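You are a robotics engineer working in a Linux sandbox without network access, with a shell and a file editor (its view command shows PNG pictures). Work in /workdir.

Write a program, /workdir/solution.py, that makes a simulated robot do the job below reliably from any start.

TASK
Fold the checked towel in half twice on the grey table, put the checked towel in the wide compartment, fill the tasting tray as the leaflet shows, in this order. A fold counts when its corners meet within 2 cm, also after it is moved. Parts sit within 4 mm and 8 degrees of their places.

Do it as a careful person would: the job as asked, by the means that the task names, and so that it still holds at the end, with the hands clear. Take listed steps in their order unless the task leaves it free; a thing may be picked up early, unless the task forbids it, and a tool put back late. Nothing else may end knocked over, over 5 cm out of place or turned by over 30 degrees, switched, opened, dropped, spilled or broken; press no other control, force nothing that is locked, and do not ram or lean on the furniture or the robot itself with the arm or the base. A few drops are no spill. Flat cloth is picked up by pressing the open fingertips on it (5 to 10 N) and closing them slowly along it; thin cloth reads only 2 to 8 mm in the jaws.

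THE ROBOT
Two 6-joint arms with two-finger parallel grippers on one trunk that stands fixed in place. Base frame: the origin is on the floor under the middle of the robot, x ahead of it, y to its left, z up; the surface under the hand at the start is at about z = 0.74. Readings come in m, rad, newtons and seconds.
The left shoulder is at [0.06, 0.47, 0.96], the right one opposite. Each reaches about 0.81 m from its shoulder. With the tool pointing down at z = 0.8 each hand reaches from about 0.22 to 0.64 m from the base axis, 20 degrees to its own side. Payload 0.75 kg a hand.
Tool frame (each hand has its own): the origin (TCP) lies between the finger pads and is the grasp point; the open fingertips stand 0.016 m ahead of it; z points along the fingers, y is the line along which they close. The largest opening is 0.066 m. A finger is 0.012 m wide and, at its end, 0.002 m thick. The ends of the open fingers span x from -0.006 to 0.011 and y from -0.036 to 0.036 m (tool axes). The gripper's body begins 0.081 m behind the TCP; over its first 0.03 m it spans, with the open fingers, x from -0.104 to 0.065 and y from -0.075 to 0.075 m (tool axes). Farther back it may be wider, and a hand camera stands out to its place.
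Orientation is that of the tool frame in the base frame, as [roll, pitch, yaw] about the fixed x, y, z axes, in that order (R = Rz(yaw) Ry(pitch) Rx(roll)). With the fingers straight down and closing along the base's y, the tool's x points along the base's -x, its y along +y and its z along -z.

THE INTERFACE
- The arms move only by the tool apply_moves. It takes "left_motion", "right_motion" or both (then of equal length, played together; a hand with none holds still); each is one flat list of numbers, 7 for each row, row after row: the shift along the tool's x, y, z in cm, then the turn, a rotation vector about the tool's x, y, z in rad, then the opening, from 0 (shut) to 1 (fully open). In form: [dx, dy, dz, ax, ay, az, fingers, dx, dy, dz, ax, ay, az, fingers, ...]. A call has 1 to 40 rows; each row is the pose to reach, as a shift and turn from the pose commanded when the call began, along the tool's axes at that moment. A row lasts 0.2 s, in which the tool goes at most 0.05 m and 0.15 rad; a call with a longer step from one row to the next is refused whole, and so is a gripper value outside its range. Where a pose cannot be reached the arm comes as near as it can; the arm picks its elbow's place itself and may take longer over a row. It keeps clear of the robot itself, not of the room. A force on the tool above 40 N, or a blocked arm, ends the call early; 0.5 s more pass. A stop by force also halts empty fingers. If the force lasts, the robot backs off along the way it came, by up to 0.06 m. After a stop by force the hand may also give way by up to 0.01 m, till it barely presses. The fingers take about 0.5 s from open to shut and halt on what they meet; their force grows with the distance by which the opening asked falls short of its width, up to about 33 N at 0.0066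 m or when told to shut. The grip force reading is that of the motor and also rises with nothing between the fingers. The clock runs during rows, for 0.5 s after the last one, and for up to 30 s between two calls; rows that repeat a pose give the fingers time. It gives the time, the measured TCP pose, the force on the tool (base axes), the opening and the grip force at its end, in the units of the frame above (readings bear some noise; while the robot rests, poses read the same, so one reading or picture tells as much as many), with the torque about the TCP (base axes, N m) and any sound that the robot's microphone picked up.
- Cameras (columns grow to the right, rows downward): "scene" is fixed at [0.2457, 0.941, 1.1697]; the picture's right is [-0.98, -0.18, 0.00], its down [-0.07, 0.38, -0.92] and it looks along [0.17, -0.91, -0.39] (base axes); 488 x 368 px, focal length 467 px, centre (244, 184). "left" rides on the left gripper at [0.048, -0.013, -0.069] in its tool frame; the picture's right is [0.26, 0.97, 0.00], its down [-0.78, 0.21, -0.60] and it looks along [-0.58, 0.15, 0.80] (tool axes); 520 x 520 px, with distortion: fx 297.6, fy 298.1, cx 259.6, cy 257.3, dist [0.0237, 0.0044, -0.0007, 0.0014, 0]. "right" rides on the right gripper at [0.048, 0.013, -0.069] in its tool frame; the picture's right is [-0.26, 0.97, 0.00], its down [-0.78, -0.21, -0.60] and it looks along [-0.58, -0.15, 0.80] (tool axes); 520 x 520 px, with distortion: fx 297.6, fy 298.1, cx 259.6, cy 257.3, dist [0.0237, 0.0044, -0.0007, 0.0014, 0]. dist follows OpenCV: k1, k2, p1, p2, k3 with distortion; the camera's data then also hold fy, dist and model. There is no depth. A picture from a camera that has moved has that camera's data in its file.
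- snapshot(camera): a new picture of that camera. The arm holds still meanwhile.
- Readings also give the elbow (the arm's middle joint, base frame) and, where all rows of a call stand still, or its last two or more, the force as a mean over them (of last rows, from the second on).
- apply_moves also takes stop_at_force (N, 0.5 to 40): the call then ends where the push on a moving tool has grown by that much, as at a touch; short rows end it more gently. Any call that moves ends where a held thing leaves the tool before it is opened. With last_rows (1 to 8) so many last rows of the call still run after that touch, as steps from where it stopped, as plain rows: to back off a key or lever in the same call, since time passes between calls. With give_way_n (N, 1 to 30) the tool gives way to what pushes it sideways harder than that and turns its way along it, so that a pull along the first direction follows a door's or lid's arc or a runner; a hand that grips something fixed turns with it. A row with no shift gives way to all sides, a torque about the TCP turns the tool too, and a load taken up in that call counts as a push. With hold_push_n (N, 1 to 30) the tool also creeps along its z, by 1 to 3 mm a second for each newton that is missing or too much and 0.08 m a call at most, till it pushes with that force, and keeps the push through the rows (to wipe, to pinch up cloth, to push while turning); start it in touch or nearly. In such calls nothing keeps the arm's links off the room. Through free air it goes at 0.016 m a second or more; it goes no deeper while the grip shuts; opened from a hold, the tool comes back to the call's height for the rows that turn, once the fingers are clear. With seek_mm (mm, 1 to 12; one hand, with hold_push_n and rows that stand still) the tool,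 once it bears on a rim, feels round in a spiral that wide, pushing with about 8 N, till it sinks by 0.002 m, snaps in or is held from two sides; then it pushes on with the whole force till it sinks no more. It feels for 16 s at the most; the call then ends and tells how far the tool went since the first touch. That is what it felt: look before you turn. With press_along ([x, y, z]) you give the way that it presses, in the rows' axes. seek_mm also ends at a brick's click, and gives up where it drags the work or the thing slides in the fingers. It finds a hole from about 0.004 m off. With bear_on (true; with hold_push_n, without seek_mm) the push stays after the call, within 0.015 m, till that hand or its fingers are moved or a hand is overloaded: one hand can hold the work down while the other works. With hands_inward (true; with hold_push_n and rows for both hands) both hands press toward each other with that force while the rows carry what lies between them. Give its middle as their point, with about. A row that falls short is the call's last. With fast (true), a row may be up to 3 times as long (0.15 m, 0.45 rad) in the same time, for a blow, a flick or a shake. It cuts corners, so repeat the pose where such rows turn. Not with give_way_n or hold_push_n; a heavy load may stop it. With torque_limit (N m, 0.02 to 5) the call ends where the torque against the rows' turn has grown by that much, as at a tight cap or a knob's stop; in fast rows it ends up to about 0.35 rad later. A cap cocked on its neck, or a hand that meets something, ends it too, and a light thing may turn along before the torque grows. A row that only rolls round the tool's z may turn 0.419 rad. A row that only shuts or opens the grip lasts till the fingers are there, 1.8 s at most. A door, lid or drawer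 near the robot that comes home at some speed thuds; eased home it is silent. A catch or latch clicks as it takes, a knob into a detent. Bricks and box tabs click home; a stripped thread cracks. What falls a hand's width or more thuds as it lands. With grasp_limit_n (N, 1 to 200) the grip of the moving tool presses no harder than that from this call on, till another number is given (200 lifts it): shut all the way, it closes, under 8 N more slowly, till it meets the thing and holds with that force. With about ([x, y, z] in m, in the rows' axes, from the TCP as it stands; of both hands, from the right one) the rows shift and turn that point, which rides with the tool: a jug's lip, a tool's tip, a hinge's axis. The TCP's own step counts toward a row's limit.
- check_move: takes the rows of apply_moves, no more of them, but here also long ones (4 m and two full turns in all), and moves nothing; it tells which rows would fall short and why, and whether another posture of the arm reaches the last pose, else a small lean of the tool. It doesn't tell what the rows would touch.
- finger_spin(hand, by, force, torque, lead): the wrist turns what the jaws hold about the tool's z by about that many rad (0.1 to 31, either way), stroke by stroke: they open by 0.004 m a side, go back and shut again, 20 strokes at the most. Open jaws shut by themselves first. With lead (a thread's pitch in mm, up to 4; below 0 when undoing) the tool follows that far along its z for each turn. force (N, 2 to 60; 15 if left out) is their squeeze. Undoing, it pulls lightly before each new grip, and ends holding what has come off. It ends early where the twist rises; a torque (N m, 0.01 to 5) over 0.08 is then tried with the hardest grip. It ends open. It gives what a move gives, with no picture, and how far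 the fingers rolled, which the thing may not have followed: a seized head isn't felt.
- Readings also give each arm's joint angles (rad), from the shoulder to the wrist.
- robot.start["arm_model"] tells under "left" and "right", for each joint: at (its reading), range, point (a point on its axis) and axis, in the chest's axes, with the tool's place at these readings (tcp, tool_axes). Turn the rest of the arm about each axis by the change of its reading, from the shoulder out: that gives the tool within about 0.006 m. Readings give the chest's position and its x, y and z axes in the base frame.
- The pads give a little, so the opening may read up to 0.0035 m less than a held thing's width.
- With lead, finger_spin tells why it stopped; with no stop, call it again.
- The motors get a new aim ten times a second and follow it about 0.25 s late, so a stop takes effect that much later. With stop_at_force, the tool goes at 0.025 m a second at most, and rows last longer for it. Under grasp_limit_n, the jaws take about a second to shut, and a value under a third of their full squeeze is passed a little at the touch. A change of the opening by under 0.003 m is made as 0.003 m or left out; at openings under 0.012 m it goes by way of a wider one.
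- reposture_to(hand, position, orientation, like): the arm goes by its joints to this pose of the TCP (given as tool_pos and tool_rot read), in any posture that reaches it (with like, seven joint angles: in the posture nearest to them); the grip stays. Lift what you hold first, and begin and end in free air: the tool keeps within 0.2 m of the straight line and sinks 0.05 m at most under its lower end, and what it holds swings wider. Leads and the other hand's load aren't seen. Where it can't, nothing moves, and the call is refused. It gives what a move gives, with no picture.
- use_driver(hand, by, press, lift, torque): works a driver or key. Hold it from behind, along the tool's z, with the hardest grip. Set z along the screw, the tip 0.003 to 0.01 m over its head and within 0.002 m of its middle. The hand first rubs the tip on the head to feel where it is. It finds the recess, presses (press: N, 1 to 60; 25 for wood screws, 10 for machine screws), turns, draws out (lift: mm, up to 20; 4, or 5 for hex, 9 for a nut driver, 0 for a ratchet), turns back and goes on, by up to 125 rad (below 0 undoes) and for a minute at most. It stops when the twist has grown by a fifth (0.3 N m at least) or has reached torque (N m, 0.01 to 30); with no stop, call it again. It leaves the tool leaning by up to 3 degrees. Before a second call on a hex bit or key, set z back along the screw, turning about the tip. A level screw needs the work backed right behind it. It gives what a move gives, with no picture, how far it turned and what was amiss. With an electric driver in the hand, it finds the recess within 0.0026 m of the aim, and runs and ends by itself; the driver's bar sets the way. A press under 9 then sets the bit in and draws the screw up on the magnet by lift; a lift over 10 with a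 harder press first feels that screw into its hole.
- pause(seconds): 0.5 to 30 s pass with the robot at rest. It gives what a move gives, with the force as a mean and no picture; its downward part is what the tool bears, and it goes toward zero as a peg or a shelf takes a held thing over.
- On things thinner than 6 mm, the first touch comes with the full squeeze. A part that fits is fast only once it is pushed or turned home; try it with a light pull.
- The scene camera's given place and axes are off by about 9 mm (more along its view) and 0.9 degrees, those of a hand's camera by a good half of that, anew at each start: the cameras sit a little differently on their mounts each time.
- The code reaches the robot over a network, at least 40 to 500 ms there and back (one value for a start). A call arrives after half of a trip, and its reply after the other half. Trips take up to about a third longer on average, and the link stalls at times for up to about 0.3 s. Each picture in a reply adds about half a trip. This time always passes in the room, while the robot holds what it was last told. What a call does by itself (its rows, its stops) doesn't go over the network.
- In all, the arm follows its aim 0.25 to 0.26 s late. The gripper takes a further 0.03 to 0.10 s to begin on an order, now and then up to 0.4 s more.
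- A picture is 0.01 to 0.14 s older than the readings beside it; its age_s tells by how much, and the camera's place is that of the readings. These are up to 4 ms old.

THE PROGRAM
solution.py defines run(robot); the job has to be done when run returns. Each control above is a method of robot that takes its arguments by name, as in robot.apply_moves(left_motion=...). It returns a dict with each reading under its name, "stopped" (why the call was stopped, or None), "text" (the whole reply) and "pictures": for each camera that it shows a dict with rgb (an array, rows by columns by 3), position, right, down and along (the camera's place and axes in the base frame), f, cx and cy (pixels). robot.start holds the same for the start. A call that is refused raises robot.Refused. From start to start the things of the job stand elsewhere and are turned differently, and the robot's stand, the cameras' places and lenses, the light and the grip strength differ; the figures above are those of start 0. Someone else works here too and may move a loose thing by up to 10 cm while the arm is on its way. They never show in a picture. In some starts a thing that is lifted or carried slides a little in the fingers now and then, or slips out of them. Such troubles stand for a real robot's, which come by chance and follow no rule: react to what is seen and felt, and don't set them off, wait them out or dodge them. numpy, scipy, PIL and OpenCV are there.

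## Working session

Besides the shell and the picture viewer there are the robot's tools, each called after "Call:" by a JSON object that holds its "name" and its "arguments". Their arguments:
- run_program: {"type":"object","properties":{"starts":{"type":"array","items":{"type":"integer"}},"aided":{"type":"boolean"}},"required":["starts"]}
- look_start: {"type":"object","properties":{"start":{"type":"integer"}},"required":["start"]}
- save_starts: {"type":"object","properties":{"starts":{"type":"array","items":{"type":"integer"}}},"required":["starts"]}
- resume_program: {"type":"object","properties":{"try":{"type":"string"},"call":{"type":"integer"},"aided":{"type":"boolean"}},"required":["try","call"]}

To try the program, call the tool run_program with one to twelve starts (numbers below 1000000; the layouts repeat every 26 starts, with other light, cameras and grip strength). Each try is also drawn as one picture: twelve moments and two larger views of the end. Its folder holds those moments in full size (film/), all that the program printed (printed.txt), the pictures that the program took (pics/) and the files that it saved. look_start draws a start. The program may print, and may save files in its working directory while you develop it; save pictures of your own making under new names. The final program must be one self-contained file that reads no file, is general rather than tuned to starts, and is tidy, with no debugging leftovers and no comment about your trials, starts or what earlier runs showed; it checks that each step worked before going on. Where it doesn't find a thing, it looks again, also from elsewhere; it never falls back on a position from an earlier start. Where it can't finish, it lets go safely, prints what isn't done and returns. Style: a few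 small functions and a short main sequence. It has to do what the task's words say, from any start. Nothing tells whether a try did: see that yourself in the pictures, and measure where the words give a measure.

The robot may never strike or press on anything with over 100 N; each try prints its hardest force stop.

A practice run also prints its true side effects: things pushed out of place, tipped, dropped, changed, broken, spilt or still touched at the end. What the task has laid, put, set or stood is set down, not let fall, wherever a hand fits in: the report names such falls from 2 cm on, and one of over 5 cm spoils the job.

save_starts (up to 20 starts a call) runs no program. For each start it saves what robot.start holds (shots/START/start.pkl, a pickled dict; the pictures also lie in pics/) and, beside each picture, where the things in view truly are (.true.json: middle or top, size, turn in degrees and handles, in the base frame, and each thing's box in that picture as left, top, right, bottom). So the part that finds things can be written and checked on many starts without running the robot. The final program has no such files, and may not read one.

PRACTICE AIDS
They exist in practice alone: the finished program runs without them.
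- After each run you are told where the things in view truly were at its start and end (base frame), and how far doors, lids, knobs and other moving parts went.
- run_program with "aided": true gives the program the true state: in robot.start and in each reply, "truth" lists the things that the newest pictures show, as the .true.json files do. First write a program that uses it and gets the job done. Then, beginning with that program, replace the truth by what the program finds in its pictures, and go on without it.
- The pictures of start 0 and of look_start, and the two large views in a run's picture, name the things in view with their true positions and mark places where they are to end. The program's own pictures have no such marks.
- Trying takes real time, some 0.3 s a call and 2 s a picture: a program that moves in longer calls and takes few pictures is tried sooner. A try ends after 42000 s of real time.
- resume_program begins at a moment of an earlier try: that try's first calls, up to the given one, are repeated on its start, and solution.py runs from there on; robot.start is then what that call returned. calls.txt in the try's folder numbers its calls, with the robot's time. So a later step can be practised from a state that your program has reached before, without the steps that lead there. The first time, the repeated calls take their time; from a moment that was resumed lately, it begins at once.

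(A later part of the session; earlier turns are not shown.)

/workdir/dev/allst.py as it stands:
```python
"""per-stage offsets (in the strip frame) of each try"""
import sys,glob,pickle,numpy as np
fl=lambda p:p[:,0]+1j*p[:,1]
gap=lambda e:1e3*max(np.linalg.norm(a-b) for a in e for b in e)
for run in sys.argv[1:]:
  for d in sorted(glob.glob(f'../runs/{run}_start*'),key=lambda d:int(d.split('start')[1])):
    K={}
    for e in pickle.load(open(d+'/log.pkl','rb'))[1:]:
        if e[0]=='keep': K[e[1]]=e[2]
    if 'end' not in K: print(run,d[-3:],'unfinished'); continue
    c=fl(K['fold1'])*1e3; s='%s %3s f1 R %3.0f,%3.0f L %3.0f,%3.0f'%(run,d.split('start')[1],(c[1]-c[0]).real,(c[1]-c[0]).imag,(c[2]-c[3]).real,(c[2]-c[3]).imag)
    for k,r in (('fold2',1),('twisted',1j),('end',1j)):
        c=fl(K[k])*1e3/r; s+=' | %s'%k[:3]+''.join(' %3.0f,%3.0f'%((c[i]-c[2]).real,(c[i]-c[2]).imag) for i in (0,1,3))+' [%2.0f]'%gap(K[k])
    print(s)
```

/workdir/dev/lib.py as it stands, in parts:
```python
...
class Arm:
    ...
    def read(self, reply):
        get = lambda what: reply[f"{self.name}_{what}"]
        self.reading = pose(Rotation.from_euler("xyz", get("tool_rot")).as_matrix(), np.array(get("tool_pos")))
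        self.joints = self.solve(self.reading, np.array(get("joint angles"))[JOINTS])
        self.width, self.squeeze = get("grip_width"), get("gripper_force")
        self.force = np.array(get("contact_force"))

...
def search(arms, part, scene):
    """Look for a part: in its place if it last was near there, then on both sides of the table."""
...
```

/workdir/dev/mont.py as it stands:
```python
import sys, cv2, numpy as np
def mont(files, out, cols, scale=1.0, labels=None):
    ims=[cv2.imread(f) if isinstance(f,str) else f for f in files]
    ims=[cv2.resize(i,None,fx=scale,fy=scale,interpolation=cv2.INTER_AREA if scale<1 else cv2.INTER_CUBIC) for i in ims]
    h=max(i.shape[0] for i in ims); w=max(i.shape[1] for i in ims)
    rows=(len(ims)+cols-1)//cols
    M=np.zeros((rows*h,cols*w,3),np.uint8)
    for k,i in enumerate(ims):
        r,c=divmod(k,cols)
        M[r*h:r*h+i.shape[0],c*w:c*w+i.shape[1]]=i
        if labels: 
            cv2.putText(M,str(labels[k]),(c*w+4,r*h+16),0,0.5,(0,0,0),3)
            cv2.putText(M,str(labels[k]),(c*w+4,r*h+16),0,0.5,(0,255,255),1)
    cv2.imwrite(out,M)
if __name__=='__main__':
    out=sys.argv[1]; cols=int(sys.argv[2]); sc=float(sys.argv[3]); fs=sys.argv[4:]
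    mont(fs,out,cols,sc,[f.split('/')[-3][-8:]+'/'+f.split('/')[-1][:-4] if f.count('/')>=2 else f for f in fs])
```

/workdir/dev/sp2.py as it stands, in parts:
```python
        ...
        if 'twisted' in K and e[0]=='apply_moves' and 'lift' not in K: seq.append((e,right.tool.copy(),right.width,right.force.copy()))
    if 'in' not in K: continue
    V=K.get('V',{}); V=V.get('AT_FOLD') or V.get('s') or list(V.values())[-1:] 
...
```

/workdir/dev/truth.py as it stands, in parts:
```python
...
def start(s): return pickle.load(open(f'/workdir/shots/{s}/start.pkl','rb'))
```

Call:
{"name": "run_program", "arguments": {"starts": [4,7,10,30,34,35,36,37,38,39,6,15], "aided": true}}

```text
start 4: the program ran to its end; ended at 152 s after 87 calls; force stops 0; side effects: none; picture: runs/041_start4/film.png
truly, at the start (base frame, m): checked towel middle [0.462, 0.022, 0.741], its own corners [[0.3, -0.18, 0.741], [0.601, -0.188, 0.741], [0.617, 0.215, 0.741], [0.316, 0.223, 0.742]], 100% lying open; grey table top [0.585, -0.05, 0.74], turned -90.0 degrees; wide compartment top [0.41, -0.396, 0.748], turned -90.0 degrees; honey pot middle [0.474, 0.424, 0.77], turned -62.0 degrees; honey dipper middle [0.674, 0.144, 0.803], turned -103.0 degrees; pot lid middle [0.487, 0.31, 0.753], turned 34.0 degrees; pale honey jar middle [0.394, 0.392, 0.765], turned -95.0 degrees; amber honey jar middle [0.397, 0.304, 0.765], turned -113.0 degrees; dark honey jar middle [0.296, 0.408, 0.765], turned -2.0 degrees; dipper stand middle [0.674, 0.144, 0.755], turned -103.0 degrees; tasting tray middle [0.41, -0.355, 0.755], turned -90.0 degrees
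truly, at the end (base frame, m): checked towel middle [0.414, -0.395, 0.76], its own corners [[0.331, -0.324, 0.752], [0.337, -0.312, 0.749], [0.345, -0.321, 0.749], [0.362, -0.337, 0.749]], 22% lying open; grey table top [0.585, -0.05, 0.74], turned -90.0 degrees; wide compartment top [0.41, -0.396, 0.748], turned -90.0 degrees; honey pot middle [0.474, 0.424, 0.77], turned -62.0 degrees; honey dipper middle [0.674, 0.144, 0.803], turned -103.0 degrees; pot lid middle [0.487, 0.31, 0.753], turned 34.0 degrees; pale honey jar middle [0.394, 0.392, 0.765], turned -95.0 degrees; amber honey jar middle [0.397, 0.304, 0.765], turned -113.0 degrees; dark honey jar middle [0.296, 0.408, 0.765], turned -2.0 degrees; tasting tray middle [0.41, -0.355, 0.755], turned -90.0 degrees; tray leaflet middle [0.728, -0.188, 0.873], turned -89.0 degrees

start 7: the program ran to its end; ended at 154 s after 84 calls; force stops 0; side effects: none; picture: runs/041_start7/film.png
truly, at the start (base frame, m): checked towel middle [0.385, 0.02, 0.741], its own corners [[0.222, -0.181, 0.741], [0.523, -0.191, 0.741], [0.541, 0.211, 0.741], [0.24, 0.221, 0.742]], 100% lying open; grey table top [0.585, -0.05, 0.74], turned -90.0 degrees; wide compartment top [0.41, -0.396, 0.748], turned -90.0 degrees; honey pot middle [0.682, 0.295, 0.77], turned -131.0 degrees; honey dipper middle [0.577, 0.281, 0.803], turned -73.0 degrees; pot lid middle [0.525, 0.463, 0.753], turned 140.0 degrees; pale honey jar middle [0.265, 0.456, 0.765], turned -29.0 degrees; amber honey jar middle [0.281, 0.349, 0.765], turned -156.0 degrees; dark honey jar middle [0.52, 0.371, 0.765], turned 172.0 degrees; tasting tray middle [0.41, -0.355, 0.755], turned -90.0 degrees; tray leaflet middle [0.746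, -0.07, 0.873], turned -106.0 degrees; folded teal t-shirt middle [0.44, 1.047, 0.771], turned -89.0 degrees; folded teal t-shirt middle [0.432, 1.05, 0.75], turned -91.0 degrees
truly, at the end (base frame, m): checked towel middle [0.401, -0.396, 0.755], its own corners [[0.346, -0.314, 0.762], [0.332, -0.315, 0.752], [0.318, -0.312, 0.751], [0.313, -0.306, 0.749]], 25% lying open; grey table top [0.585, -0.05, 0.74], turned -90.0 degrees; wide compartment top [0.41, -0.396, 0.748], turned -90.0 degrees; honey pot middle [0.682, 0.295, 0.77], turned -131.0 degrees; honey dipper middle [0.577, 0.281, 0.803], turned -73.0 degrees; pot lid middle [0.525, 0.463, 0.753], turned 140.0 degrees; pale honey jar middle [0.265, 0.456, 0.765], turned -29.0 degrees; amber honey jar middle [0.281, 0.349, 0.765], turned -156.0 degrees; dark honey jar middle [0.52, 0.371, 0.765], turned 172.0 degrees; tasting tray middle [0.41, -0.355, 0.755], turned -90.0 degrees; dipper stand middle [0.577, 0.281, 0.755], turned -73.0 degrees; tray leaflet middle [0.746, -0.07, 0.873], turned -106.0 degrees

start 10: the program ran to its end; ended at 152 s after 88 calls; force stops 0; side effects: none; picture: runs/041_start10/film.png
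truly, at the start (base frame, m): checked towel middle [0.452, 0.021, 0.741], its own corners [[0.284, -0.176, 0.741], [0.585, -0.193, 0.741], [0.613, 0.209, 0.741], [0.312, 0.226, 0.742]], 100% lying open; grey table top [0.585, -0.05, 0.74], turned -90.0 degrees; wide compartment top [0.41, -0.396, 0.748], turned -90.0 degrees; honey pot middle [0.518, 0.412, 0.77], turned 23.0 degrees; honey dipper middle [0.709, 0.218, 0.803], turned -79.0 degrees; pot lid middle [0.411, 0.337, 0.753], turned -27.0 degrees; pale honey jar middle [0.432, 0.421, 0.765], turned -64.0 degrees; amber honey jar middle [0.3, 0.295, 0.765], turned 69.0 degrees; dark honey jar middle [0.354, 0.461, 0.765], turned -122.0 degrees; tasting tray middle [0.41, -0.355, 0.755], turned -90.0 degrees
truly, at the end (base frame, m): checked towel middle [0.417, -0.39, 0.763], its own corners [[0.378, -0.302, 0.75], [0.369, -0.302, 0.75], [0.389, -0.339, 0.749], [0.394, -0.351, 0.749]], 20% lying open; grey table top [0.585, -0.05, 0.74], turned -90.0 degrees; wide compartment top [0.41, -0.396, 0.748], turned -90.0 degrees; honey pot middle [0.518, 0.412, 0.77], turned 23.0 degrees; honey dipper middle [0.709, 0.218, 0.803], turned -79.0 degrees; pot lid middle [0.411, 0.337, 0.753], turned -27.0 degrees; pale honey jar middle [0.432, 0.421, 0.765], turned -64.0 degrees; amber honey jar middle [0.3, 0.295, 0.765], turned 69.0 degrees; dark honey jar middle [0.354, 0.461, 0.765], turned -122.0 degrees; tasting tray middle [0.41, -0.355, 0.755], turned -90.0 degrees; dipper stand middle [0.709, 0.218, 0.755], turned -79.0 degrees; tray leaflet middle [0.76, -0.054, 0.873], turned -89.0 degrees

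start 30: the program ran to its end; ended at 143 s after 87 calls; force stops 0; side effects: none; picture: runs/041_start30/film.png
truly, at the start (base frame, m): checked towel middle [0.462, 0.022, 0.741], its own corners [[0.3, -0.18, 0.741], [0.601, -0.188, 0.741], [0.617, 0.214, 0.741], [0.316, 0.222, 0.742]], 100% lying open; grey table top [0.585, -0.05, 0.74], turned -90.0 degrees; wide compartment top [0.41, -0.396, 0.748], turned -90.0 degrees; honey pot middle [0.474, 0.424, 0.77], turned -62.0 degrees; honey dipper middle [0.674, 0.143, 0.803], turned -103.0 degrees; pot lid middle [0.487, 0.31, 0.753], turned 34.0 degrees; pale honey jar middle [0.394, 0.391, 0.765], turned -95.0 degrees; amber honey jar middle [0.397, 0.304, 0.765], turned -113.0 degrees; dark honey jar middle [0.296, 0.408, 0.765], turned -2.0 degrees; tasting tray middle [0.41, -0.355, 0.755], turned -90.0 degrees; dipper stand middle [0.674, 0.143, 0.755], turned -103.0 degrees; tray leaflet middle [0.728, -0.188, 0.873], turned -89.0 degrees
truly, at the end (base frame, m): checked towel middle [0.404, -0.399, 0.754], its own corners [[0.312, -0.33, 0.754], [0.31, -0.319, 0.753], [0.305, -0.326, 0.75], [0.311, -0.331, 0.749]], 26% lying open; grey table top [0.585, -0.05, 0.74], turned -90.0 degrees; wide compartment top [0.41, -0.396, 0.748], turned -90.0 degrees; honey pot middle [0.474, 0.424, 0.77], turned -62.0 degrees; honey dipper middle [0.674, 0.143, 0.803], turned -103.0 degrees; pot lid middle [0.487, 0.31, 0.753], turned 34.0 degrees; pale honey jar middle [0.394, 0.391, 0.765], turned -95.0 degrees; amber honey jar middle [0.397, 0.304, 0.765], turned -113.0 degrees; dark honey jar middle [0.296, 0.408, 0.765], turned -2.0 degrees; tasting tray middle [0.41, -0.355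, 0.755], turned -90.0 degrees; dipper stand middle [0.674, 0.143, 0.755], turned -103.0 degrees; tray leaflet middle [0.728, -0.188, 0.873], turned -89.0 degrees

start 34: the program ran to its end; ended at 156 s after 86 calls; force stops 0; side effects: none; picture: runs/041_start34/film.png
truly, at the start (base frame, m): checked towel middle [0.38, 0.028, 0.741], its own corners [[0.225, -0.179, 0.741], [0.526, -0.177, 0.741], [0.529, 0.225, 0.741], [0.227, 0.223, 0.742]], 100% lying open; grey table top [0.585, -0.05, 0.74], turned -90.0 degrees; wide compartment top [0.41, -0.396, 0.748], turned -90.0 degrees; honey pot middle [0.63, 0.374, 0.77], turned 82.0 degrees; honey dipper middle [0.668, 0.259, 0.803], turned -72.0 degrees; pot lid middle [0.385, 0.382, 0.753], turned -141.0 degrees; pale honey jar middle [0.503, 0.323, 0.765], turned 35.0 degrees; amber honey jar middle [0.291, 0.337, 0.765], turned -97.0 degrees; dark honey jar middle [0.299, 0.424, 0.765], turned 160.0 degrees; tasting tray middle [0.41, -0.355, 0.755], turned -90.0 degrees; dipper stand middle [0.668, 0.259, 0.755], turned -72.0 degrees
truly, at the end (base frame, m): checked towel middle [0.403, -0.395, 0.758], its own corners [[0.307, -0.327, 0.766], [0.305, -0.322, 0.762], [0.324, -0.328, 0.749], [0.324, -0.333, 0.749]], 24% lying open; grey table top [0.585, -0.05, 0.74], turned -90.0 degrees; wide compartment top [0.41, -0.396, 0.748], turned -90.0 degrees; honey pot middle [0.63, 0.374, 0.77], turned 82.0 degrees; pot lid middle [0.385, 0.382, 0.753], turned -141.0 degrees; pale honey jar middle [0.503, 0.323, 0.765], turned 35.0 degrees; amber honey jar middle [0.291, 0.337, 0.765], turned -97.0 degrees; dark honey jar middle [0.299, 0.424, 0.765], turned 160.0 degrees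; tasting tray middle [0.41, -0.355, 0.755], turned -90.0 degrees

start 35: the program ran to its end; ended at 137 s after 85 calls; force stops 0; side effects: none; picture: runs/041_start35/film.png
truly, at the start (base frame, m): checked towel middle [0.492, 0.026, 0.741], its own corners [[0.342, -0.185, 0.741], [0.644, -0.175, 0.741], [0.635, 0.227, 0.741], [0.334, 0.217, 0.742]], 100% lying open; grey table top [0.635, -0.05, 0.74], turned -90.0 degrees; wide compartment top [0.46, -0.396, 0.748], turned -90.0 degrees; honey pot middle [0.457, 0.305, 0.77], turned 117.0 degrees; honey dipper middle [0.745, 0.237, 0.803], turned -91.0 degrees; pot lid middle [0.557, 0.351, 0.753], turned 171.0 degrees; pale honey jar middle [0.63, 0.435, 0.765], turned 59.0 degrees; amber honey jar middle [0.382, 0.456, 0.765], turned -79.0 degrees; dark honey jar middle [0.334, 0.383, 0.765], turned -154.0 degrees; tasting tray middle [0.46, -0.355, 0.755], turned -90.0 degrees; folded teal t-shirt middle [0.49, 1.047, 0.771], turned -89.0 degrees; folded teal t-shirt middle [0.481, 1.05, 0.75], turned -91.0 degrees
truly, at the end (base frame, m): checked towel middle [0.453, -0.396, 0.754], its own corners [[0.366, -0.32, 0.754], [0.364, -0.312, 0.751], [0.357, -0.319, 0.75], [0.363, -0.323, 0.749]], 26% lying open; grey table top [0.635, -0.05, 0.74], turned -90.0 degrees; wide compartment top [0.46, -0.396, 0.748], turned -90.0 degrees; honey pot middle [0.457, 0.305, 0.77], turned 117.0 degrees; honey dipper middle [0.745, 0.237, 0.803], turned -91.0 degrees; pot lid middle [0.557, 0.351, 0.753], turned 171.0 degrees; pale honey jar middle [0.63, 0.435, 0.765], turned 59.0 degrees; amber honey jar middle [0.382, 0.456, 0.765], turned -79.0 degrees; dark honey jar middle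 [0.334, 0.383, 0.765], turned -154.0 degrees; tasting tray middle [0.46, -0.355, 0.755], turned -90.0 degrees; dipper stand middle [0.745, 0.237, 0.755], turned -91.0 degrees; tray leaflet middle [0.782, -0.237, 0.873], turned -83.0 degrees

start 36: the program ran to its end; ended at 177 s after 85 calls; force stops 0; side effects: none; picture: runs/041_start36/film.png
truly, at the start (base frame, m): checked towel middle [0.452, 0.021, 0.741], its own corners [[0.284, -0.176, 0.741], [0.585, -0.193, 0.741], [0.613, 0.209, 0.741], [0.312, 0.226, 0.742]], 100% lying open; grey table top [0.585, -0.05, 0.74], turned -90.0 degrees; wide compartment top [0.41, -0.396, 0.748], turned -90.0 degrees; honey pot middle [0.518, 0.412, 0.77], turned 23.0 degrees; honey dipper middle [0.709, 0.218, 0.803], turned -79.0 degrees; pot lid middle [0.411, 0.337, 0.753], turned -27.0 degrees; pale honey jar middle [0.432, 0.421, 0.765], turned -64.0 degrees; amber honey jar middle [0.3, 0.295, 0.765], turned 69.0 degrees; dark honey jar middle [0.354, 0.461, 0.765], turned -122.0 degrees; tasting tray middle [0.41, -0.355, 0.755], turned -90.0 degrees; dipper stand middle [0.709, 0.218, 0.755], turned -79.0 degrees
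truly, at the end (base frame, m): checked towel middle [0.408, -0.395, 0.757], its own corners [[0.324, -0.319, 0.754], [0.329, -0.309, 0.749], [0.337, -0.309, 0.749], [0.36, -0.316, 0.749]], 25% lying open; grey table top [0.585, -0.05, 0.74], turned -90.0 degrees; wide compartment top [0.41, -0.396, 0.748], turned -90.0 degrees; honey pot middle [0.518, 0.412, 0.77], turned 23.0 degrees; honey dipper middle [0.709, 0.218, 0.803], turned -79.0 degrees; pot lid middle [0.411, 0.337, 0.753], turned -27.0 degrees; pale honey jar middle [0.432, 0.421, 0.765], turned -64.0 degrees; amber honey jar middle [0.3, 0.295, 0.765], turned 69.0 degrees; dark honey jar middle [0.354, 0.461, 0.765], turned -122.0 degrees; tasting tray middle [0.41, -0.355, 0.755], turned -90.0 degrees; dipper stand middle [0.709, 0.218, 0.755], turned -79.0 degrees; tray leaflet middle [0.76, -0.054, 0.873], turned -89.0 degrees

start 37: the program ran to its end; ended at 156 s after 84 calls; force stops 0; side effects: none; picture: runs/041_start37/film.png
truly, at the start (base frame, m): checked towel middle [0.427, 0.018, 0.741], its own corners [[0.266, -0.185, 0.741], [0.568, -0.191, 0.741], [0.581, 0.211, 0.741], [0.28, 0.217, 0.742]], 100% lying open; grey table top [0.585, -0.05, 0.74], turned -90.0 degrees; wide compartment top [0.41, -0.396, 0.748], turned -90.0 degrees; honey pot middle [0.707, 0.265, 0.77], turned 35.0 degrees; honey dipper middle [0.589, 0.307, 0.803], turned -94.0 degrees; pot lid middle [0.451, 0.29, 0.753], turned -8.0 degrees; pale honey jar middle [0.381, 0.463, 0.765], turned -114.0 degrees; amber honey jar middle [0.36, 0.35, 0.765], turned 134.0 degrees; dark honey jar middle [0.257, 0.417, 0.765], turned 152.0 degrees; tasting tray middle [0.41, -0.355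, 0.755], turned -90.0 degrees; folded teal t-shirt middle [0.44, 1.047, 0.771], turned -89.0 degrees; folded teal t-shirt middle [0.432, 1.05, 0.75], turned -91.0 degrees
truly, at the end (base frame, m): checked towel middle [0.407, -0.394, 0.756], its own corners [[0.318, -0.323, 0.755], [0.314, -0.318, 0.753], [0.311, -0.318, 0.75], [0.322, -0.315, 0.749]], 26% lying open; grey table top [0.585, -0.05, 0.74], turned -90.0 degrees; wide compartment top [0.41, -0.396, 0.748], turned -90.0 degrees; honey pot middle [0.707, 0.265, 0.77], turned 35.0 degrees; pot lid middle [0.451, 0.29, 0.753], turned -8.0 degrees; pale honey jar middle [0.381, 0.463, 0.765], turned -114.0 degrees; amber honey jar middle [0.36, 0.35, 0.765], turned 134.0 degrees; dark honey jar middle [0.257, 0.417, 0.765], turned 152.0 degrees; tasting tray middle [0.41, -0.355, 0.755], turned -90.0 degrees; dipper stand middle [0.589, 0.307, 0.755], turned -94.0 degrees; tray leaflet middle [0.73, -0.164, 0.873], turned -95.0 degrees

start 38: the program ran to its end; ended at 150 s after 89 calls; force stops 0; side effects: none; picture: runs/041_start38/film.png
truly, at the start (base frame, m): checked towel middle [0.43, 0.017, 0.741], its own corners [[0.268, -0.185, 0.741], [0.569, -0.193, 0.741], [0.585, 0.209, 0.741], [0.284, 0.217, 0.742]], 100% lying open; grey table top [0.585, -0.05, 0.74], turned -90.0 degrees; wide compartment top [0.41, -0.396, 0.748], turned -90.0 degrees; honey pot middle [0.705, 0.286, 0.77], turned -153.0 degrees; honey dipper middle [0.655, 0.168, 0.803], turned -121.0 degrees; pot lid middle [0.473, 0.356, 0.753], turned 59.0 degrees; pale honey jar middle [0.351, 0.438, 0.765], turned 7.0 degrees; amber honey jar middle [0.562, 0.395, 0.765], turned -128.0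 degrees; dark honey jar middle [0.337, 0.318, 0.765], turned -52.0 degrees; tasting tray middle [0.41, -0.355, 0.755], turned -90.0 degrees; folded teal t-shirt middle [0.44, 1.047, 0.771], turned -89.0 degrees
truly, at the end (base frame, m): checked towel middle [0.411, -0.394, 0.757], its own corners [[0.322, -0.319, 0.768], [0.323, -0.315, 0.759], [0.333, -0.319, 0.749], [0.349, -0.326, 0.749]], 24% lying open; grey table top [0.585, -0.05, 0.74], turned -90.0 degrees; wide compartment top [0.41, -0.396, 0.748], turned -90.0 degrees; honey pot middle [0.705, 0.286, 0.77], turned -153.0 degrees; honey dipper middle [0.655, 0.168, 0.803], turned -121.0 degrees; pot lid middle [0.473, 0.356, 0.753], turned 59.0 degrees; pale honey jar middle [0.351, 0.438, 0.765], turned 7.0 degrees; amber honey jar middle [0.562, 0.395, 0.765], turned -128.0 degrees; dark honey jar middle [0.337, 0.318, 0.765], turned -52.0 degrees; tasting tray middle [0.41, -0.355, 0.755], turned -90.0 degrees; tray leaflet middle [0.756, -0.189, 0.873], turned -91.0 degrees

start 39: the program ran to its end; ended at 144 s after 85 calls; force stops 0; side effects: none; picture: runs/041_start39/film.png
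truly, at the start (base frame, m): checked towel middle [0.456, 0.018, 0.741], its own corners [[0.299, -0.188, 0.741], [0.6, -0.189, 0.741], [0.606, 0.214, 0.741], [0.305, 0.215, 0.742]], 100% lying open; grey table top [0.635, -0.05, 0.74], turned -90.0 degrees; wide compartment top [0.46, -0.396, 0.748], turned -90.0 degrees; honey pot middle [0.667, 0.388, 0.77], turned -155.0 degrees; honey dipper middle [0.64, 0.294, 0.803], turned -81.0 degrees; pot lid middle [0.325, 0.292, 0.753], turned 178.0 degrees; pale honey jar middle [0.531, 0.342, 0.765], turned -159.0 degrees; amber honey jar middle [0.325, 0.473, 0.765], turned 145.0 degrees; dark honey jar middle [0.371, 0.39, 0.765], turned -33.0 degrees; tasting tray middle [0.46, -0.355, 0.755], turned -90.0 degrees; dipper stand middle [0.64, 0.294, 0.755], turned -81.0 degrees
truly, at the end (base frame, m): checked towel middle [0.453, -0.397, 0.755], its own corners [[0.368, -0.32, 0.754], [0.363, -0.314, 0.751], [0.359, -0.319, 0.751], [0.364, -0.324, 0.749]], 26% lying open; grey table top [0.635, -0.05, 0.74], turned -90.0 degrees; wide compartment top [0.46, -0.396, 0.748], turned -90.0 degrees; honey pot middle [0.667, 0.388, 0.77], turned -155.0 degrees; pot lid middle [0.325, 0.292, 0.753], turned 178.0 degrees; pale honey jar middle [0.531, 0.342, 0.765], turned -159.0 degrees; amber honey jar middle [0.325, 0.473, 0.765], turned 145.0 degrees; dark honey jar middle [0.371, 0.39, 0.765], turned -33.0 degrees; tasting tray middle [0.46, -0.355, 0.755], turned -90.0 degrees; tray leaflet middle [0.807, 0.014, 0.873], turned -89.0 degrees

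start 6: the program ran to its end; ended at 139 s after 86 calls; force stops 0; side effects: none; picture: runs/041_start6/film.png
truly, at the start (base frame, m): checked towel middle [0.556, 0.013, 0.741], its own corners [[0.4, -0.194, 0.741], [0.701, -0.193, 0.741], [0.706, 0.209, 0.741], [0.404, 0.209, 0.742]], 100% lying open; grey table top [0.685, -0.05, 0.74], turned -90.0 degrees; wide compartment top [0.51, -0.396, 0.748], turned -90.0 degrees; honey pot middle [0.712, 0.362, 0.77], turned -171.0 degrees; honey dipper middle [0.719, 0.259, 0.803], turned -101.0 degrees; pot lid middle [0.537, 0.307, 0.753], turned -68.0 degrees; pale honey jar middle [0.455, 0.451, 0.765], turned -21.0 degrees; amber honey jar middle [0.452, 0.299, 0.765], turned -83.0 degrees; dark honey jar middle [0.384, 0.385, 0.765], turned -101.0 degrees; tasting tray middle [0.51, -0.355, 0.755], turned -90.0 degrees
truly, at the end (base frame, m): checked towel middle [0.51, -0.384, 0.76], its own corners [[0.409, -0.329, 0.751], [0.447, -0.312, 0.749], [0.455, -0.318, 0.749], [0.479, -0.305, 0.749]], 21% lying open; grey table top [0.685, -0.05, 0.74], turned -90.0 degrees; wide compartment top [0.51, -0.396, 0.748], turned -90.0 degrees; honey pot middle [0.712, 0.362, 0.77], turned -171.0 degrees; honey dipper middle [0.719, 0.259, 0.803], turned -101.0 degrees; pot lid middle [0.537, 0.307, 0.753], turned -68.0 degrees; pale honey jar middle [0.455, 0.451, 0.765], turned -21.0 degrees; amber honey jar middle [0.452, 0.299, 0.765], turned -83.0 degrees; dark honey jar middle [0.384, 0.385, 0.765], turned -101.0 degrees; tasting tray middle [0.51, -0.355, 0.755], turned -90.0 degrees; dipper stand middle [0.719, 0.259, 0.755], turned -101.0 degrees; tray leaflet middle [0.866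, -0.03, 0.873], turned -73.0 degrees

start 15: the program ran to its end; ended at 140 s after 83 calls; force stops 0; side effects: none; picture: runs/041_start15/film.png
truly, at the start (base frame, m): checked towel middle [0.42, 0.031, 0.741], its own corners [[0.262, -0.174, 0.741], [0.563, -0.177, 0.741], [0.572, 0.226, 0.741], [0.27, 0.229, 0.742]], 100% lying open; grey table top [0.585, -0.05, 0.74], turned -90.0 degrees; wide compartment top [0.41, -0.396, 0.748], turned -90.0 degrees; honey pot middle [0.497, 0.292, 0.77], turned 97.0 degrees; honey dipper middle [0.697, 0.149, 0.803], turned -92.0 degrees; pot lid middle [0.33, 0.325, 0.753], turned -164.0 degrees; pale honey jar middle [0.675, 0.376, 0.765], turned 8.0 degrees; amber honey jar middle [0.401, 0.475, 0.765], turned -90.0 degrees; dark honey jar middle [0.289, 0.435, 0.765], turned 162.0 degrees; dipper stand middle [0.697, 0.149, 0.755], turned -92.0 degrees; tasting tray middle [0.41, -0.355, 0.755], turned -90.0 degrees
truly, at the end (base frame, m): checked towel middle [0.4, -0.397, 0.757], its own corners [[0.305, -0.336, 0.754], [0.308, -0.323, 0.752], [0.302, -0.325, 0.749], [0.309, -0.323, 0.749]], 24% lying open; grey table top [0.585, -0.05, 0.74], turned -90.0 degrees; wide compartment top [0.41, -0.396, 0.748], turned -90.0 degrees; honey pot middle [0.497, 0.292, 0.77], turned 97.0 degrees; pot lid middle [0.33, 0.325, 0.753], turned -164.0 degrees; pale honey jar middle [0.675, 0.376, 0.765], turned 8.0 degrees; amber honey jar middle [0.401, 0.475, 0.765], turned -90.0 degrees; dark honey jar middle [0.289, 0.435, 0.765], turned 162.0 degrees; tasting tray middle [0.41, -0.355, 0.755], turned -90.0 degrees; tray leaflet middle [0.739, -0.207, 0.873], turned -92.0 degrees
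```

```bash
cd /workdir/dev && python3 sp2.py 041 | sort -t'S' -k2 | awk '{print}' ; python3 allst.py 041
```

```text
041   4 f1 R  11,  8 L   5,  6 | fol  -3, -4   8, -2  -5, -6 [14] | twi  -4, -2   8, -2  -5, -6 [14] | end  -3, 14   9,  8 -16,-17 [35]
041   6 f1 R   6,  6 L   3,  6 | fol  -1, -9   5, -4  -3, -5 [10] | twi  -3, -4   3, -4  -4, -5 [ 7] | end -11, 46   6,  8  13,-24 [74]
041   7 f1 R  -9, -1 L   6, -1 | fol   5,-34   6,-14  -6,  1 [39] | twi  10,-31   8,-14  -6,  0 [37] | end  -2,-28  -3,-14   6,  5 [36]
041 t10 unfinished
041  15 f1 R   9, 12 L   4,  4 | fol  -7, -8   3, -8  -3, -5 [12] | twi  -7, -7   3, -8  -3, -5 [11] | end -11, -3   2, -6   2, -7 [14]
041  30 f1 R  12,  7 L   7,  5 | fol  -1, -9  11, -7  -6, -6 [17] | twi  -2, -8  10, -6  -6, -6 [16] | end  -4, -7   7, -5  -5, -6 [13]
041  34 f1 R  10,  6 L   2,  9 | fol  -3,-11   8, -9  -3, -8 [12] | twi  -4,-10   8, -9  -3, -8 [12] | end   1, 17   6, 19  -5,  0 [26]
041  35 f1 R   7,  5 L   6,  6 | fol   2,-10   9, -8  -6, -5 [15] | twi   1, -9   8, -7  -6, -5 [14] | end  -1, -9   7, -7  -4, -6 [11]
041  36 f1 R  11,  7 L   5,  6 | fol  -2, -3  10, -4  -4, -7 [14] | twi  -2, -3  10, -4  -4, -7 [14] | end -10, 13   0,  8  -7,-23 [36]
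041  37 f1 R   8,  6 L   2,  7 | fol  -1,-11   5, -6  -2, -7 [12] | twi  -2,-10   4, -5  -2, -6 [11] | end  -5, -7   0, -3   3,-11 [11]
041  38 f1 R   8,  7 L   1,  8 | fol  -3, -5   7, -8  -2, -7 [11] | twi  -4, -4   7, -7  -1, -8 [12] | end   0, 11   4, 10  -7,-16 [34]
041  39 f1 R   7,  6 L   4,  6 | fol   0,-11   5, -6  -4, -6 [11] | twi   0,-11   5, -6  -4, -6 [11] | end  -1, -9   5, -4  -5, -5 [10]Traceback (most recent call last):
  File "/workdir/dev/sp2.py", line 27, in <module>
    e=flat(K[st]); sh=lambda i:1e3*((e[i]-e[2])/1j-(c[i]-c[2])/way)
           ~^^^^
KeyError: 'end'
```

```bash
cd /workdir/dev; sed -i "s/if 'in' not in K: continue/if 'end' not in K: continue/" sp2.py; python3 sp2.py 041; python3 fl.py 041; cut -c1-200 ../runs/041_start7/out.txt | head -30; ls ../runs/041_start7/pics/*.png | sed -n 16,40p | xargs -n1 basename | tr '\n' ' '
```

```text
041 39 way  89 p 104 115 108 ov 56 51 56 60 d  -7, -6 w  6.8 4.3 |   2, -0   1,  1  -0,  0 |   2,  2   1,  2  -1,  1 |  -1,  2  -0,  2  -1,  1 S  2 (0.051, 0)
041 30 way  89 p 104 112 106 ov 60 48 58 64 d  -7, -7 w  8.3 4.3 |   2, -1   1,  1  -0, -1 |  -0,  1  -1,  1  -0,  0 |  -2,  1  -3,  1   1,  0 S  4 (0.051, 0)
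041 35 way  89 p 105 114 108 ov 56 49 57 63 d  -8, -6 w  7.8 4.5 |   2, -1   1, -0  -0,  0 |   2, -0   2, -0   1,  0 |  -2, -0  -1, -0   2, -1 S  4 (0.051, 0)
041 15 way  89 p 108 116 111 ov 58 48 51 54 d  -3, -4 w  8.3 5.0 |   6, -2   4,  1  -0,  0 |   1,  0   2,  1   5, -2 |  -4,  4  -1,  2   5, -2 S 11 (0.051, 0)
041 37 way  89 p 103 113 107 ov 57 51 55 57 d  -2, -6 w  7.2 5.5 |   4, -1   2, -0  -1,  0 |  -0,  1  -1,  1   4, -4 |  -3,  3  -4,  2   5, -5 S 11 (0.051, 0)
041 38 way  89 p 103 107  99 ov 58 47 54 55 d  -8, -5 w  9.8 3.5 |   5, -3   1, -0  -1,  1 |  44, 31   3,  6  -1,  1 |   4, 15  -3, 17  -6, -8 S 25 (0.05, 0.185)
041  7 way  88 p  95 126 125 ov 57 59 68 74 d  -4, -5 w  6.9 3.3 |   3,  2  -1, -1  -0, -1 |  -4,  2  -7, -0   8,  2 | -13,  3 -12, -0  12,  5 S 25 (0.051, 0)
041 34 way  87 p 110 120 112 ov 56 44 53 55 d  -1, -7 w  7.0 3.8 |   4, -1   2,  2   1,  1 |  35, 46  23, 43   6,  3 |   4, 27  -2, 28  -2,  8 S 28 (0.05, 0.185)
041  4 way  89 p 107 109 103 ov 58 46 54 59 d  -4, -7 w  5.7 3.6 |   2, -2   1, -0   1, -1 |  -8, 13  -5, 16  -4,-13 |   1, 16   1, 10 -11,-11 S 30 (0.05, 0.185)
041 36 way  89 p 107 110 103 ov 57 45 55 59 d  -5, -6 w  8.0 4.4 |   3, -1   1,  1  -0,  0 |  -4, 12  -9, 11  -4,-10 |  -8, 16 -10, 12  -3,-16 S 32 (0.05, 0.185)
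041  6 way  83 p 103 107 102 ov 53 47 50 54 d  -5, -7 w  8.6 6.6 |   7, -5   3, -0   0, -1 |  26,  2   5,  8  14,-21 |  -9, 50   3, 12  16,-19 S 73 (0.05, 0.185)
 041 36 10N ov 50.1 57.5 in 81.6 70.8 | Fz 11.8  7.8 rise 0.3 d   6  -4 w 4.8 4.8 v 30 [ 14] -2,-3 10,-4 -4,-7 
 041 15 10N ov 48.9 60.9 in 80.0 71.0 | Fz  7.8 10.4 rise 0.5 d   3  -4 w 5.0 4.6 v 32 [ 12] -7,-8 3,-8 -3,-5 
 041 10 10N ov 48.9 55.2 in 81.0 72.3 | Fz  8.6  9.7 rise 0.9 d   5  -4 w 3.7 3.7 v 49 [ 17] 7,-12 10,2 -6,-3 
 041  4 10N ov 50.5 58.9 in 83.4 72.7 | Fz 11.0 11.6 rise 0.6 d   6  -4 w 4.3 4.1 v 30 [ 14] -3,-4 8,-1 -5,-6 
 041 34 10N ov 51.9 58.2 in 82.7 72.9 | Fz  9.9 15.7 rise 0.7 d   5  -8 w 6.4 4.8 v 32 [ 12] -3,-11 8,-9 -3,-8 
 041 30 10N ov 48.6 56.2 in 86.1 74.5 | Fz 12.3 30.0 rise 0.2 d   3 -16 w 6.1 4.0 v 29 [ 17] 0,-9 11,-7 -5,-6 
 041 35 10N ov 49.2 54.4 in 81.3 74.5 | Fz 10.6 15.6 rise 0.7 d   6 -11 w 6.2 4.8 v 32 [ 15] 2,-9 9,-8 -6,-4 
 041 39 10N ov 48.7 55.0 in 81.4 74.7 | Fz 13.1 16.6 rise 0.3 d   6 -11 w 4.9 4.6 v 32 [ 11] 0,-11 5,-6 -4,-6 
 041 37 10N ov 49.4 55.7 in 83.0 75.2 | Fz 11.9 18.6 rise 0.4 d   3 -10 w 5.2 5.0 v 32 [ 12] -1,-11 5,-6 -2,-7 
 041 38 10N ov 48.7 56.0 in 83.1 75.3 | Fz 11.1 24.4 rise 0.3 d   4 -12 w 8.6 7.0 v 30 [ 11] -3,-4 7,-8 -2,-6 
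 041  6 10N ov 46.5 52.8 in 82.8 77.1 | Fz 13.2 15.8 rise 0.8 d   7 -11 w 4.6 4.5 v 32 [ 10] -1,-9 5,-3 -3,-4 
 041  7 10N ov 51.4 49.9 in 78.5 87.4 | Fz 10.8  8.1 rise 0.9 d   3  -2 w 4.8 3.0 v 35 [ 39] 5,-34 6,-14 -6,0 
7 {'ov': 0.051, 'high': 0}
gauge (-0.0068+0.0011j)
   pressed 23 [0.9, 0.2, 0.5] [5.7, 3.6, 0.1]
   pinch 24 [1.2, -0.3, 0.6] [4.9, 4.9, 0.2] [0.0021, 0.0105]
fold1 64.5 n 29 top 0.757 open 0.52 gaps | [[421, -172, 741], [412, -173, 744], [423, 229, 742], [417, 230, 741]]
  see 1 (2+2j) -3 1.37
   pressed 36 [3.7, 2.6, -0.9]
   pinch 37 [6.2, 0.9, 0.8] [0.0048]
top 86.6 n 40 top 0.931 open 0.31 gaps | [[402, -224, 910], [400, -224, 928], [413, 7, 742], [407, 8, 741]]
  see 2 (1-0j) -5 1.37
   hang 40 [80.5, 35.0] -2.0 1.5650216341018677
down 94.3 n 45 [0.8, 1.0, -1.3] top 0.78 open 0.28 gaps | [[393, -89, 759], [412, -65, 780], [413, 8, 742], [407, 9, 741]]
  see 0 (3+1j) -10 1.01
fold2 102.5 n 52 top 0.772 open 0.28 gaps | [[418, -26, 754], [419, -6, 743], [413, 8, 742], [407, 9, 741]]
  see 0 (-1+0j) 88 1.09
twisted 121.6 n 63 top 0.772 open 0.28 gaps | [[306, 15, 754], [289, 13, 743], [275, 5, 742], [275, -1, 741]]
   pressed 68 [-0.2, 2.8, -0.6]
   pinch 69 [4.3, -1.3, 2.0] [0.0069]
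lift 136.1 n 72 [3.3] top 0.81 open 0.23 gaps | [[306, 19, 753], [292, 13, 743], [277, 5, 742], [278, -1, 741]]
over 142.0 n 74 top 0.863 open 0.2 gaps | [[342, -245, 775], [327, -250, 765], [313, -252, 761], [311, -250, 758]]
in 145.4 n 77 top 0.798 open 0.23 gaps | [[348, -315, 763], [333, -316, 752], [318, -313, 751], [313, -306, 749]]
  see 0 (-47+15j) 75 0.28
end 152.7 n 84 top 0.785 open 0.25 gaps | [[346, -314, 762], [332, -315, 752], [318, -312, 751], [313, -306, 749]]
036_scene.png 038_left.png 039_right.png 049_left.png 050_scene.png 055_left.png 056_scene.png 061_right.png 063_right.png 064_scene.png 074_right.png 076_right.png 077_scene.png 086_right.png 087_scene.png 089_scene.png 090_left.png 092_scene.png 096_right.png 098_right.png 099_scene.png 
```

```bash
cd /workdir/dev && cat > f1.py <<'E'
import sys,glob,re,numpy as np,ast
T=[]
for run in sys.argv[1:]:
  for d in sorted(glob.glob(f'../runs/{run}_start*')):
    try: t=open(d+'/out.txt').read()
    except: continue
    m=re.search(r'fold1 .*\| (\[\[.*\]\])',t)
    if not m: continue
    h=t[:m.start()]; pr=re.findall(r'pressed \d+ (\[.*?\]) (\[.*?\])',h); pi=re.findall(r'pinch \d+ (\[.*?\]) (\[.*?\]) (\[.*?\])',h)
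    if not pi: continue
    c=np.array(ast.literal_eval(m[1])); L,Rr,w=map(ast.literal_eval,pi[-1]); pl,prr=map(ast.literal_eval,pr[-1])
    T.append((run,d.split('start')[1],len(pi),pl,L,prr,Rr,w,(c[1]-c[0])[:2],(c[2]-c[3])[:2]))
print(len(T))
W=np.array([t[7] for t in T])*1e3; R=np.array([t[8] for t in T]); L=np.array([t[9] for t in T])
print('w pct',np.percentile(W,[1,10,50,90,97,100],axis=0).round(1).T.tolist()); print('R',np.percentile(R,[1,10,50,90,99],axis=0).T.tolist(),'L',np.percentile(L,[1,10,50,90,99],axis=0).T.tolist())
for t in T:
    if not(4<=t[8][0]<=14 and -3<=t[9][0]<=8 and t[8][1]<12 and t[9][1]<12) or max(t[7])>.0035 or t[2]>1: print(t[0],t[1],'n',t[2],'L',t[4],'R',t[6],'w',t[7],'gapR',t[8],'gapL',t[9])
X=np.array([[1,t[4][0],t[4][1],t[4][2],t[6][0],t[6][1],t[6][2]] for t in T]); ok=(R[:,0]>3)&(R[:,0]<16)&(L[:,0]>-4)&(L[:,0]<16)
print('mean',X[ok].mean(0).round(1),'sd',X[ok].std(0).round(1))
for n,y in (('Rx',R[:,0]),('Lx',L[:,0])):
    b=np.linalg.lstsq(X[ok],y[ok],rcond=None)[0]; print(n,b.round(2),y[ok].std().round(2),(y[ok]-X[ok]@b).std().round(2))
E
python3 f1.py 025 026 027 028 029 030 031 032 034 035 036 037 038 040 041
```

```text
180
w pct [[1.8, 1.9, 2.1, 3.5, 4.3, 7.5], [1.9, 2.0, 2.3, 3.7, 4.2, 10.5]]
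R [[5.0, 6.0, 9.0, 11.099999999999994, 14.210000000000008], [4.79, 5.0, 7.0, 9.0, 11.210000000000008]] L [[-2.0, 0.0, 4.0, 6.099999999999994, 9.210000000000008], [2.58, 5.0, 6.0, 8.0, 10.0]]
025 10 n 1 L [3.4, -2.4, 2.3] R [1.7, 0.2, 2.3] w [0.0019, 0.0022] gapR [15  7] gapL [6 8]
025 2 n 1 L [3.3, 0.2, -0.3] R [6.3, 2.3, 1.6] w [0.0042, 0.0024] gapR [6 6] gapL [4 5]
025 20 n 1 L [6.7, -2.8, 2.1] R [1.9, 1.6, 2.4] w [0.0045, 0.0022] gapR [8 6] gapL [3 7]
025 9 n 1 L [4.7, -0.9, 1.8] R [4.0, 4.0, 2.6] w [0.002, 0.002] gapR [19  9] gapL [ 5 10]
026 15 n 1 L [3.1, -1.9, 1.9] R [4.3, 1.4, 1.9] w [0.0036, 0.0026] gapR [10  8] gapL [4 4]
026 16 n 1 L [1.8, 2.9, 1.8] R [1.1, 1.3, -0.2] w [0.0021, 0.0036] gapR [12 14] gapL [2 5]
026 21 n 1 L [2.6, -0.6, 2.6] R [6.3, 1.7, 3.3] w [0.0075, 0.0024] gapR [9 5] gapL [5 7]
027 25 n 1 L [7.5, -0.5, 2.2] R [2.2, 1.3, 1.8] w [0.002, 0.0041] gapR [7 6] gapL [1 6]
028 16 n 1 L [3.6, 0.2, 3.1] R [2.6, 5.5, 1.2] w [0.0042, 0.0021] gapR [10  8] gapL [5 7]
028 5 n 1 L [3.5, 1.3, 2.6] R [1.7, 0.9, 3.4] w [0.0036, 0.0022] gapR [10  7] gapL [6 6]
028 6 n 1 L [5.7, -2.9, 1.4] R [3.5, 0.0, 1.9] w [0.0019, 0.0038] gapR [7 5] gapL [2 6]
029 16 n 1 L [2.9, 0.0, 4.6] R [2.7, 2.0, 1.2] w [0.0045, 0.0033] gapR [9 7] gapL [4 7]
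029 2 n 1 L [5.6, -3.9, 0.1] R [7.3, 5.7, 1.5] w [0.0021, 0.0042] gapR [9 8] gapL [0 7]
029 23 n 1 L [7.7, -3.8, 2.2] R [2.8, 0.1, 1.9] w [0.0039, 0.0023] gapR [10  6] gapL [5 6]
029 25 n 1 L [7.7, -0.2, 2.5] R [5.5, 3.1, 1.7] w [0.002, 0.0041] gapR [9 6] gapL [4 6]
030 18 n 1 L [2.0, -1.1, 3.6] R [5.0, 4.3, 2.7] w [0.004, 0.004] gapR [7 5] gapL [7 5]
030 19 n 1 L [5.9, -3.7, 1.1] R [1.6, 2.6, 0.6] w [0.0036, 0.0022] gapR [7 7] gapL [1 7]
030 20 n 1 L [7.0, -1.7, 2.2] R [3.2, -0.9, 0.8] w [0.0019, 0.0042] gapR [13 10] gapL [-1  9]
031 0 n 1 L [3.3, -1.2, 3.3] R [2.8, 1.0, 2.3] w [0.0021, 0.0039] gapR [10  7] gapL [5 6]
031 18 n 1 L [6.9, -3.1, 3.8] R [5.5, 2.7, 2.2] w [0.0022, 0.0043] gapR [9 6] gapL [4 7]
032 17 n 1 L [5.1, -6.8, 2.3] R [2.0, 0.8, 0.0] w [0.0021, 0.0042] gapR [13  8] gapL [1 7]
032 5 n 1 L [2.3, -0.4, 2.9] R [4.0, 0.7, 2.8] w [0.0022, 0.0036] gapR [11  6] gapL [5 6]
032 9 n 1 L [6.1, -1.3, 2.1] R [3.4, 2.1, 2.0] w [0.002, 0.0044] gapR [10  6] gapL [5 6]
034 16 n 1 L [4.8, -2.6, 2.4] R [2.7, 1.0, 0.4] w [0.0018, 0.0039] gapR [8 7] gapL [3 8]
034 5 n 1 L [5.8, -0.8, 3.0] R [4.7, 2.3, 2.4] w [0.0022, 0.004] gapR [11  6] gapL [7 8]
034 7 n 1 L [-0.1, -1.6, -0.6] R [2.6, 1.3, -0.1] w [0.0048, 0.0027] gapR [5 6] gapL [1 6]
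035 3 n 1 L [8.8, -4.0, 2.5] R [3.2, 0.4, 3.2] w [0.002, 0.0023] gapR [10  6] gapL [9 6]
035 5 n 1 L [4.1, 0.0, 2.9] R [4.4, 4.6, 2.8] w [0.0036, 0.0022] gapR [8 8] gapL [3 8]
035 9 n 1 L [4.5, -0.9, 2.5] R [3.1, 0.2, 4.0] w [0.0024, 0.0041] gapR [9 7] gapL [1 7]
036 18 n 1 L [8.6, -4.1, 3.4] R [4.1, 3.7, 2.3] w [0.004, 0.0022] gapR [6 7] gapL [ 1 10]
036 20 n 1 L [3.9, -0.6, 1.4] R [2.6, 0.8, 1.2] w [0.0048, 0.0026] gapR [7 5] gapL [5 5]
036 21 n 1 L [4.6, -2.2, 2.0] R [3.8, -1.6, 2.5] w [0.0022, 0.0042] gapR [10  6] gapL [6 7]
036 3 n 1 L [4.0, -1.1, 2.1] R [3.3, 0.3, 1.9] w [0.002, 0.0038] gapR [11  8] gapL [5 6]
036 5 n 1 L [2.6, -1.5, 2.3] R [3.4, 1.8, 3.4] w [0.0022, 0.0047] gapR [11  4] gapL [8 8]
037 18 n 1 L [4.6, -1.0, 3.5] R [4.8, 2.5, 2.7] w [0.0022, 0.0036] gapR [8 6] gapL [5 5]
037 20 n 1 L [6.4, -2.9, 2.4] R [3.4, 0.8, 1.0] w [0.0022, 0.0038] gapR [8 8] gapL [5 3]
038 1 n 1 L [3.2, -0.7, 3.0] R [5.6, 3.6, 3.6] w [0.002, 0.002] gapR [7 5] gapL [15  4]
040 32 n 1 L [1.9, -1.5, 1.1] R [2.1, -0.1, 1.5] w [0.0043, 0.0022] gapR [7 5] gapL [4 7]
040 56 n 1 L [4.4, -1.6, 3.2] R [3.1, 0.8, 0.6] w [0.0032, 0.0036] gapR [12  6] gapL [10  5]
041 10 n 1 L [4.1, 0.6, 2.8] R [2.6, 1.5, 2.1] w [0.0019, 0.0037] gapR [9 6] gapL [5 6]
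041 15 n 1 L [2.7, -0.8, 0.6] R [6.1, 3.4, 1.7] w [0.002, 0.0023] gapR [ 9 12] gapL [4 4]
041 35 n 1 L [2.1, -0.3, 1.3] R [2.8, 1.7, 2.2] w [0.0039, 0.0022] gapR [7 5] gapL [6 6]
041 38 n 1 L [3.8, -1.4, 3.3] R [1.9, 1.2, 0.9] w [0.0043, 0.0024] gapR [8 7] gapL [1 8]
041 6 n 1 L [1.7, 0.3, 1.8] R [2.2, 0.8, 2.7] w [0.0042, 0.0024] gapR [6 6] gapL [3 6]
041 7 n 1 L [1.2, -0.3, 0.6] R [4.9, 4.9, 0.2] w [0.0021, 0.0105] gapR [-9 -1] gapL [ 6 -1]
mean [ 1.   4.2 -1.6  2.   3.5  2.   1.9] sd [0.  2.  1.6 1.1 1.5 2.  1. ]
Rx [ 8.12  0.01 -0.04  0.14  0.29  0.02 -0.36] 1.99 1.92
Lx [ 1.67  0.03  0.26  0.44  0.04 -0.16  0.74] 2.66 2.41
```

```bash
cd /workdir/runs && for s in 39 15 37 30; do ls 041_start$s/pics/*.png | sed -n 28,35p | xargs -n1 basename | tr '\n' ' '; echo; done; python3 ../dev/mont.py ../dev/m.png 4 0.75 $(for s in 39 15 37 30; do ls 041_start$s/pics/*.png | sed -n '29p'; done; for s in 39 15 37 30; do ls 041_start$s/pics/*.png | sed -n '32p'; done; for s in 39 15 37 30; do ls 041_start$s/pics/*.png | sed -n '35p'; done)
```

```text
078_scene.png 087_right.png 088_scene.png 090_scene.png 091_left.png 093_scene.png 098_right.png 100_right.png 
078_scene.png 086_right.png 087_scene.png 089_scene.png 090_left.png 092_scene.png 096_right.png 098_right.png 
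078_scene.png 086_right.png 087_scene.png 089_scene.png 090_left.png 092_scene.png 096_right.png 099_right.png 
080_scene.png 089_right.png 090_scene.png 092_scene.png 093_left.png 095_scene.png 100_right.png 102_right.png 
```

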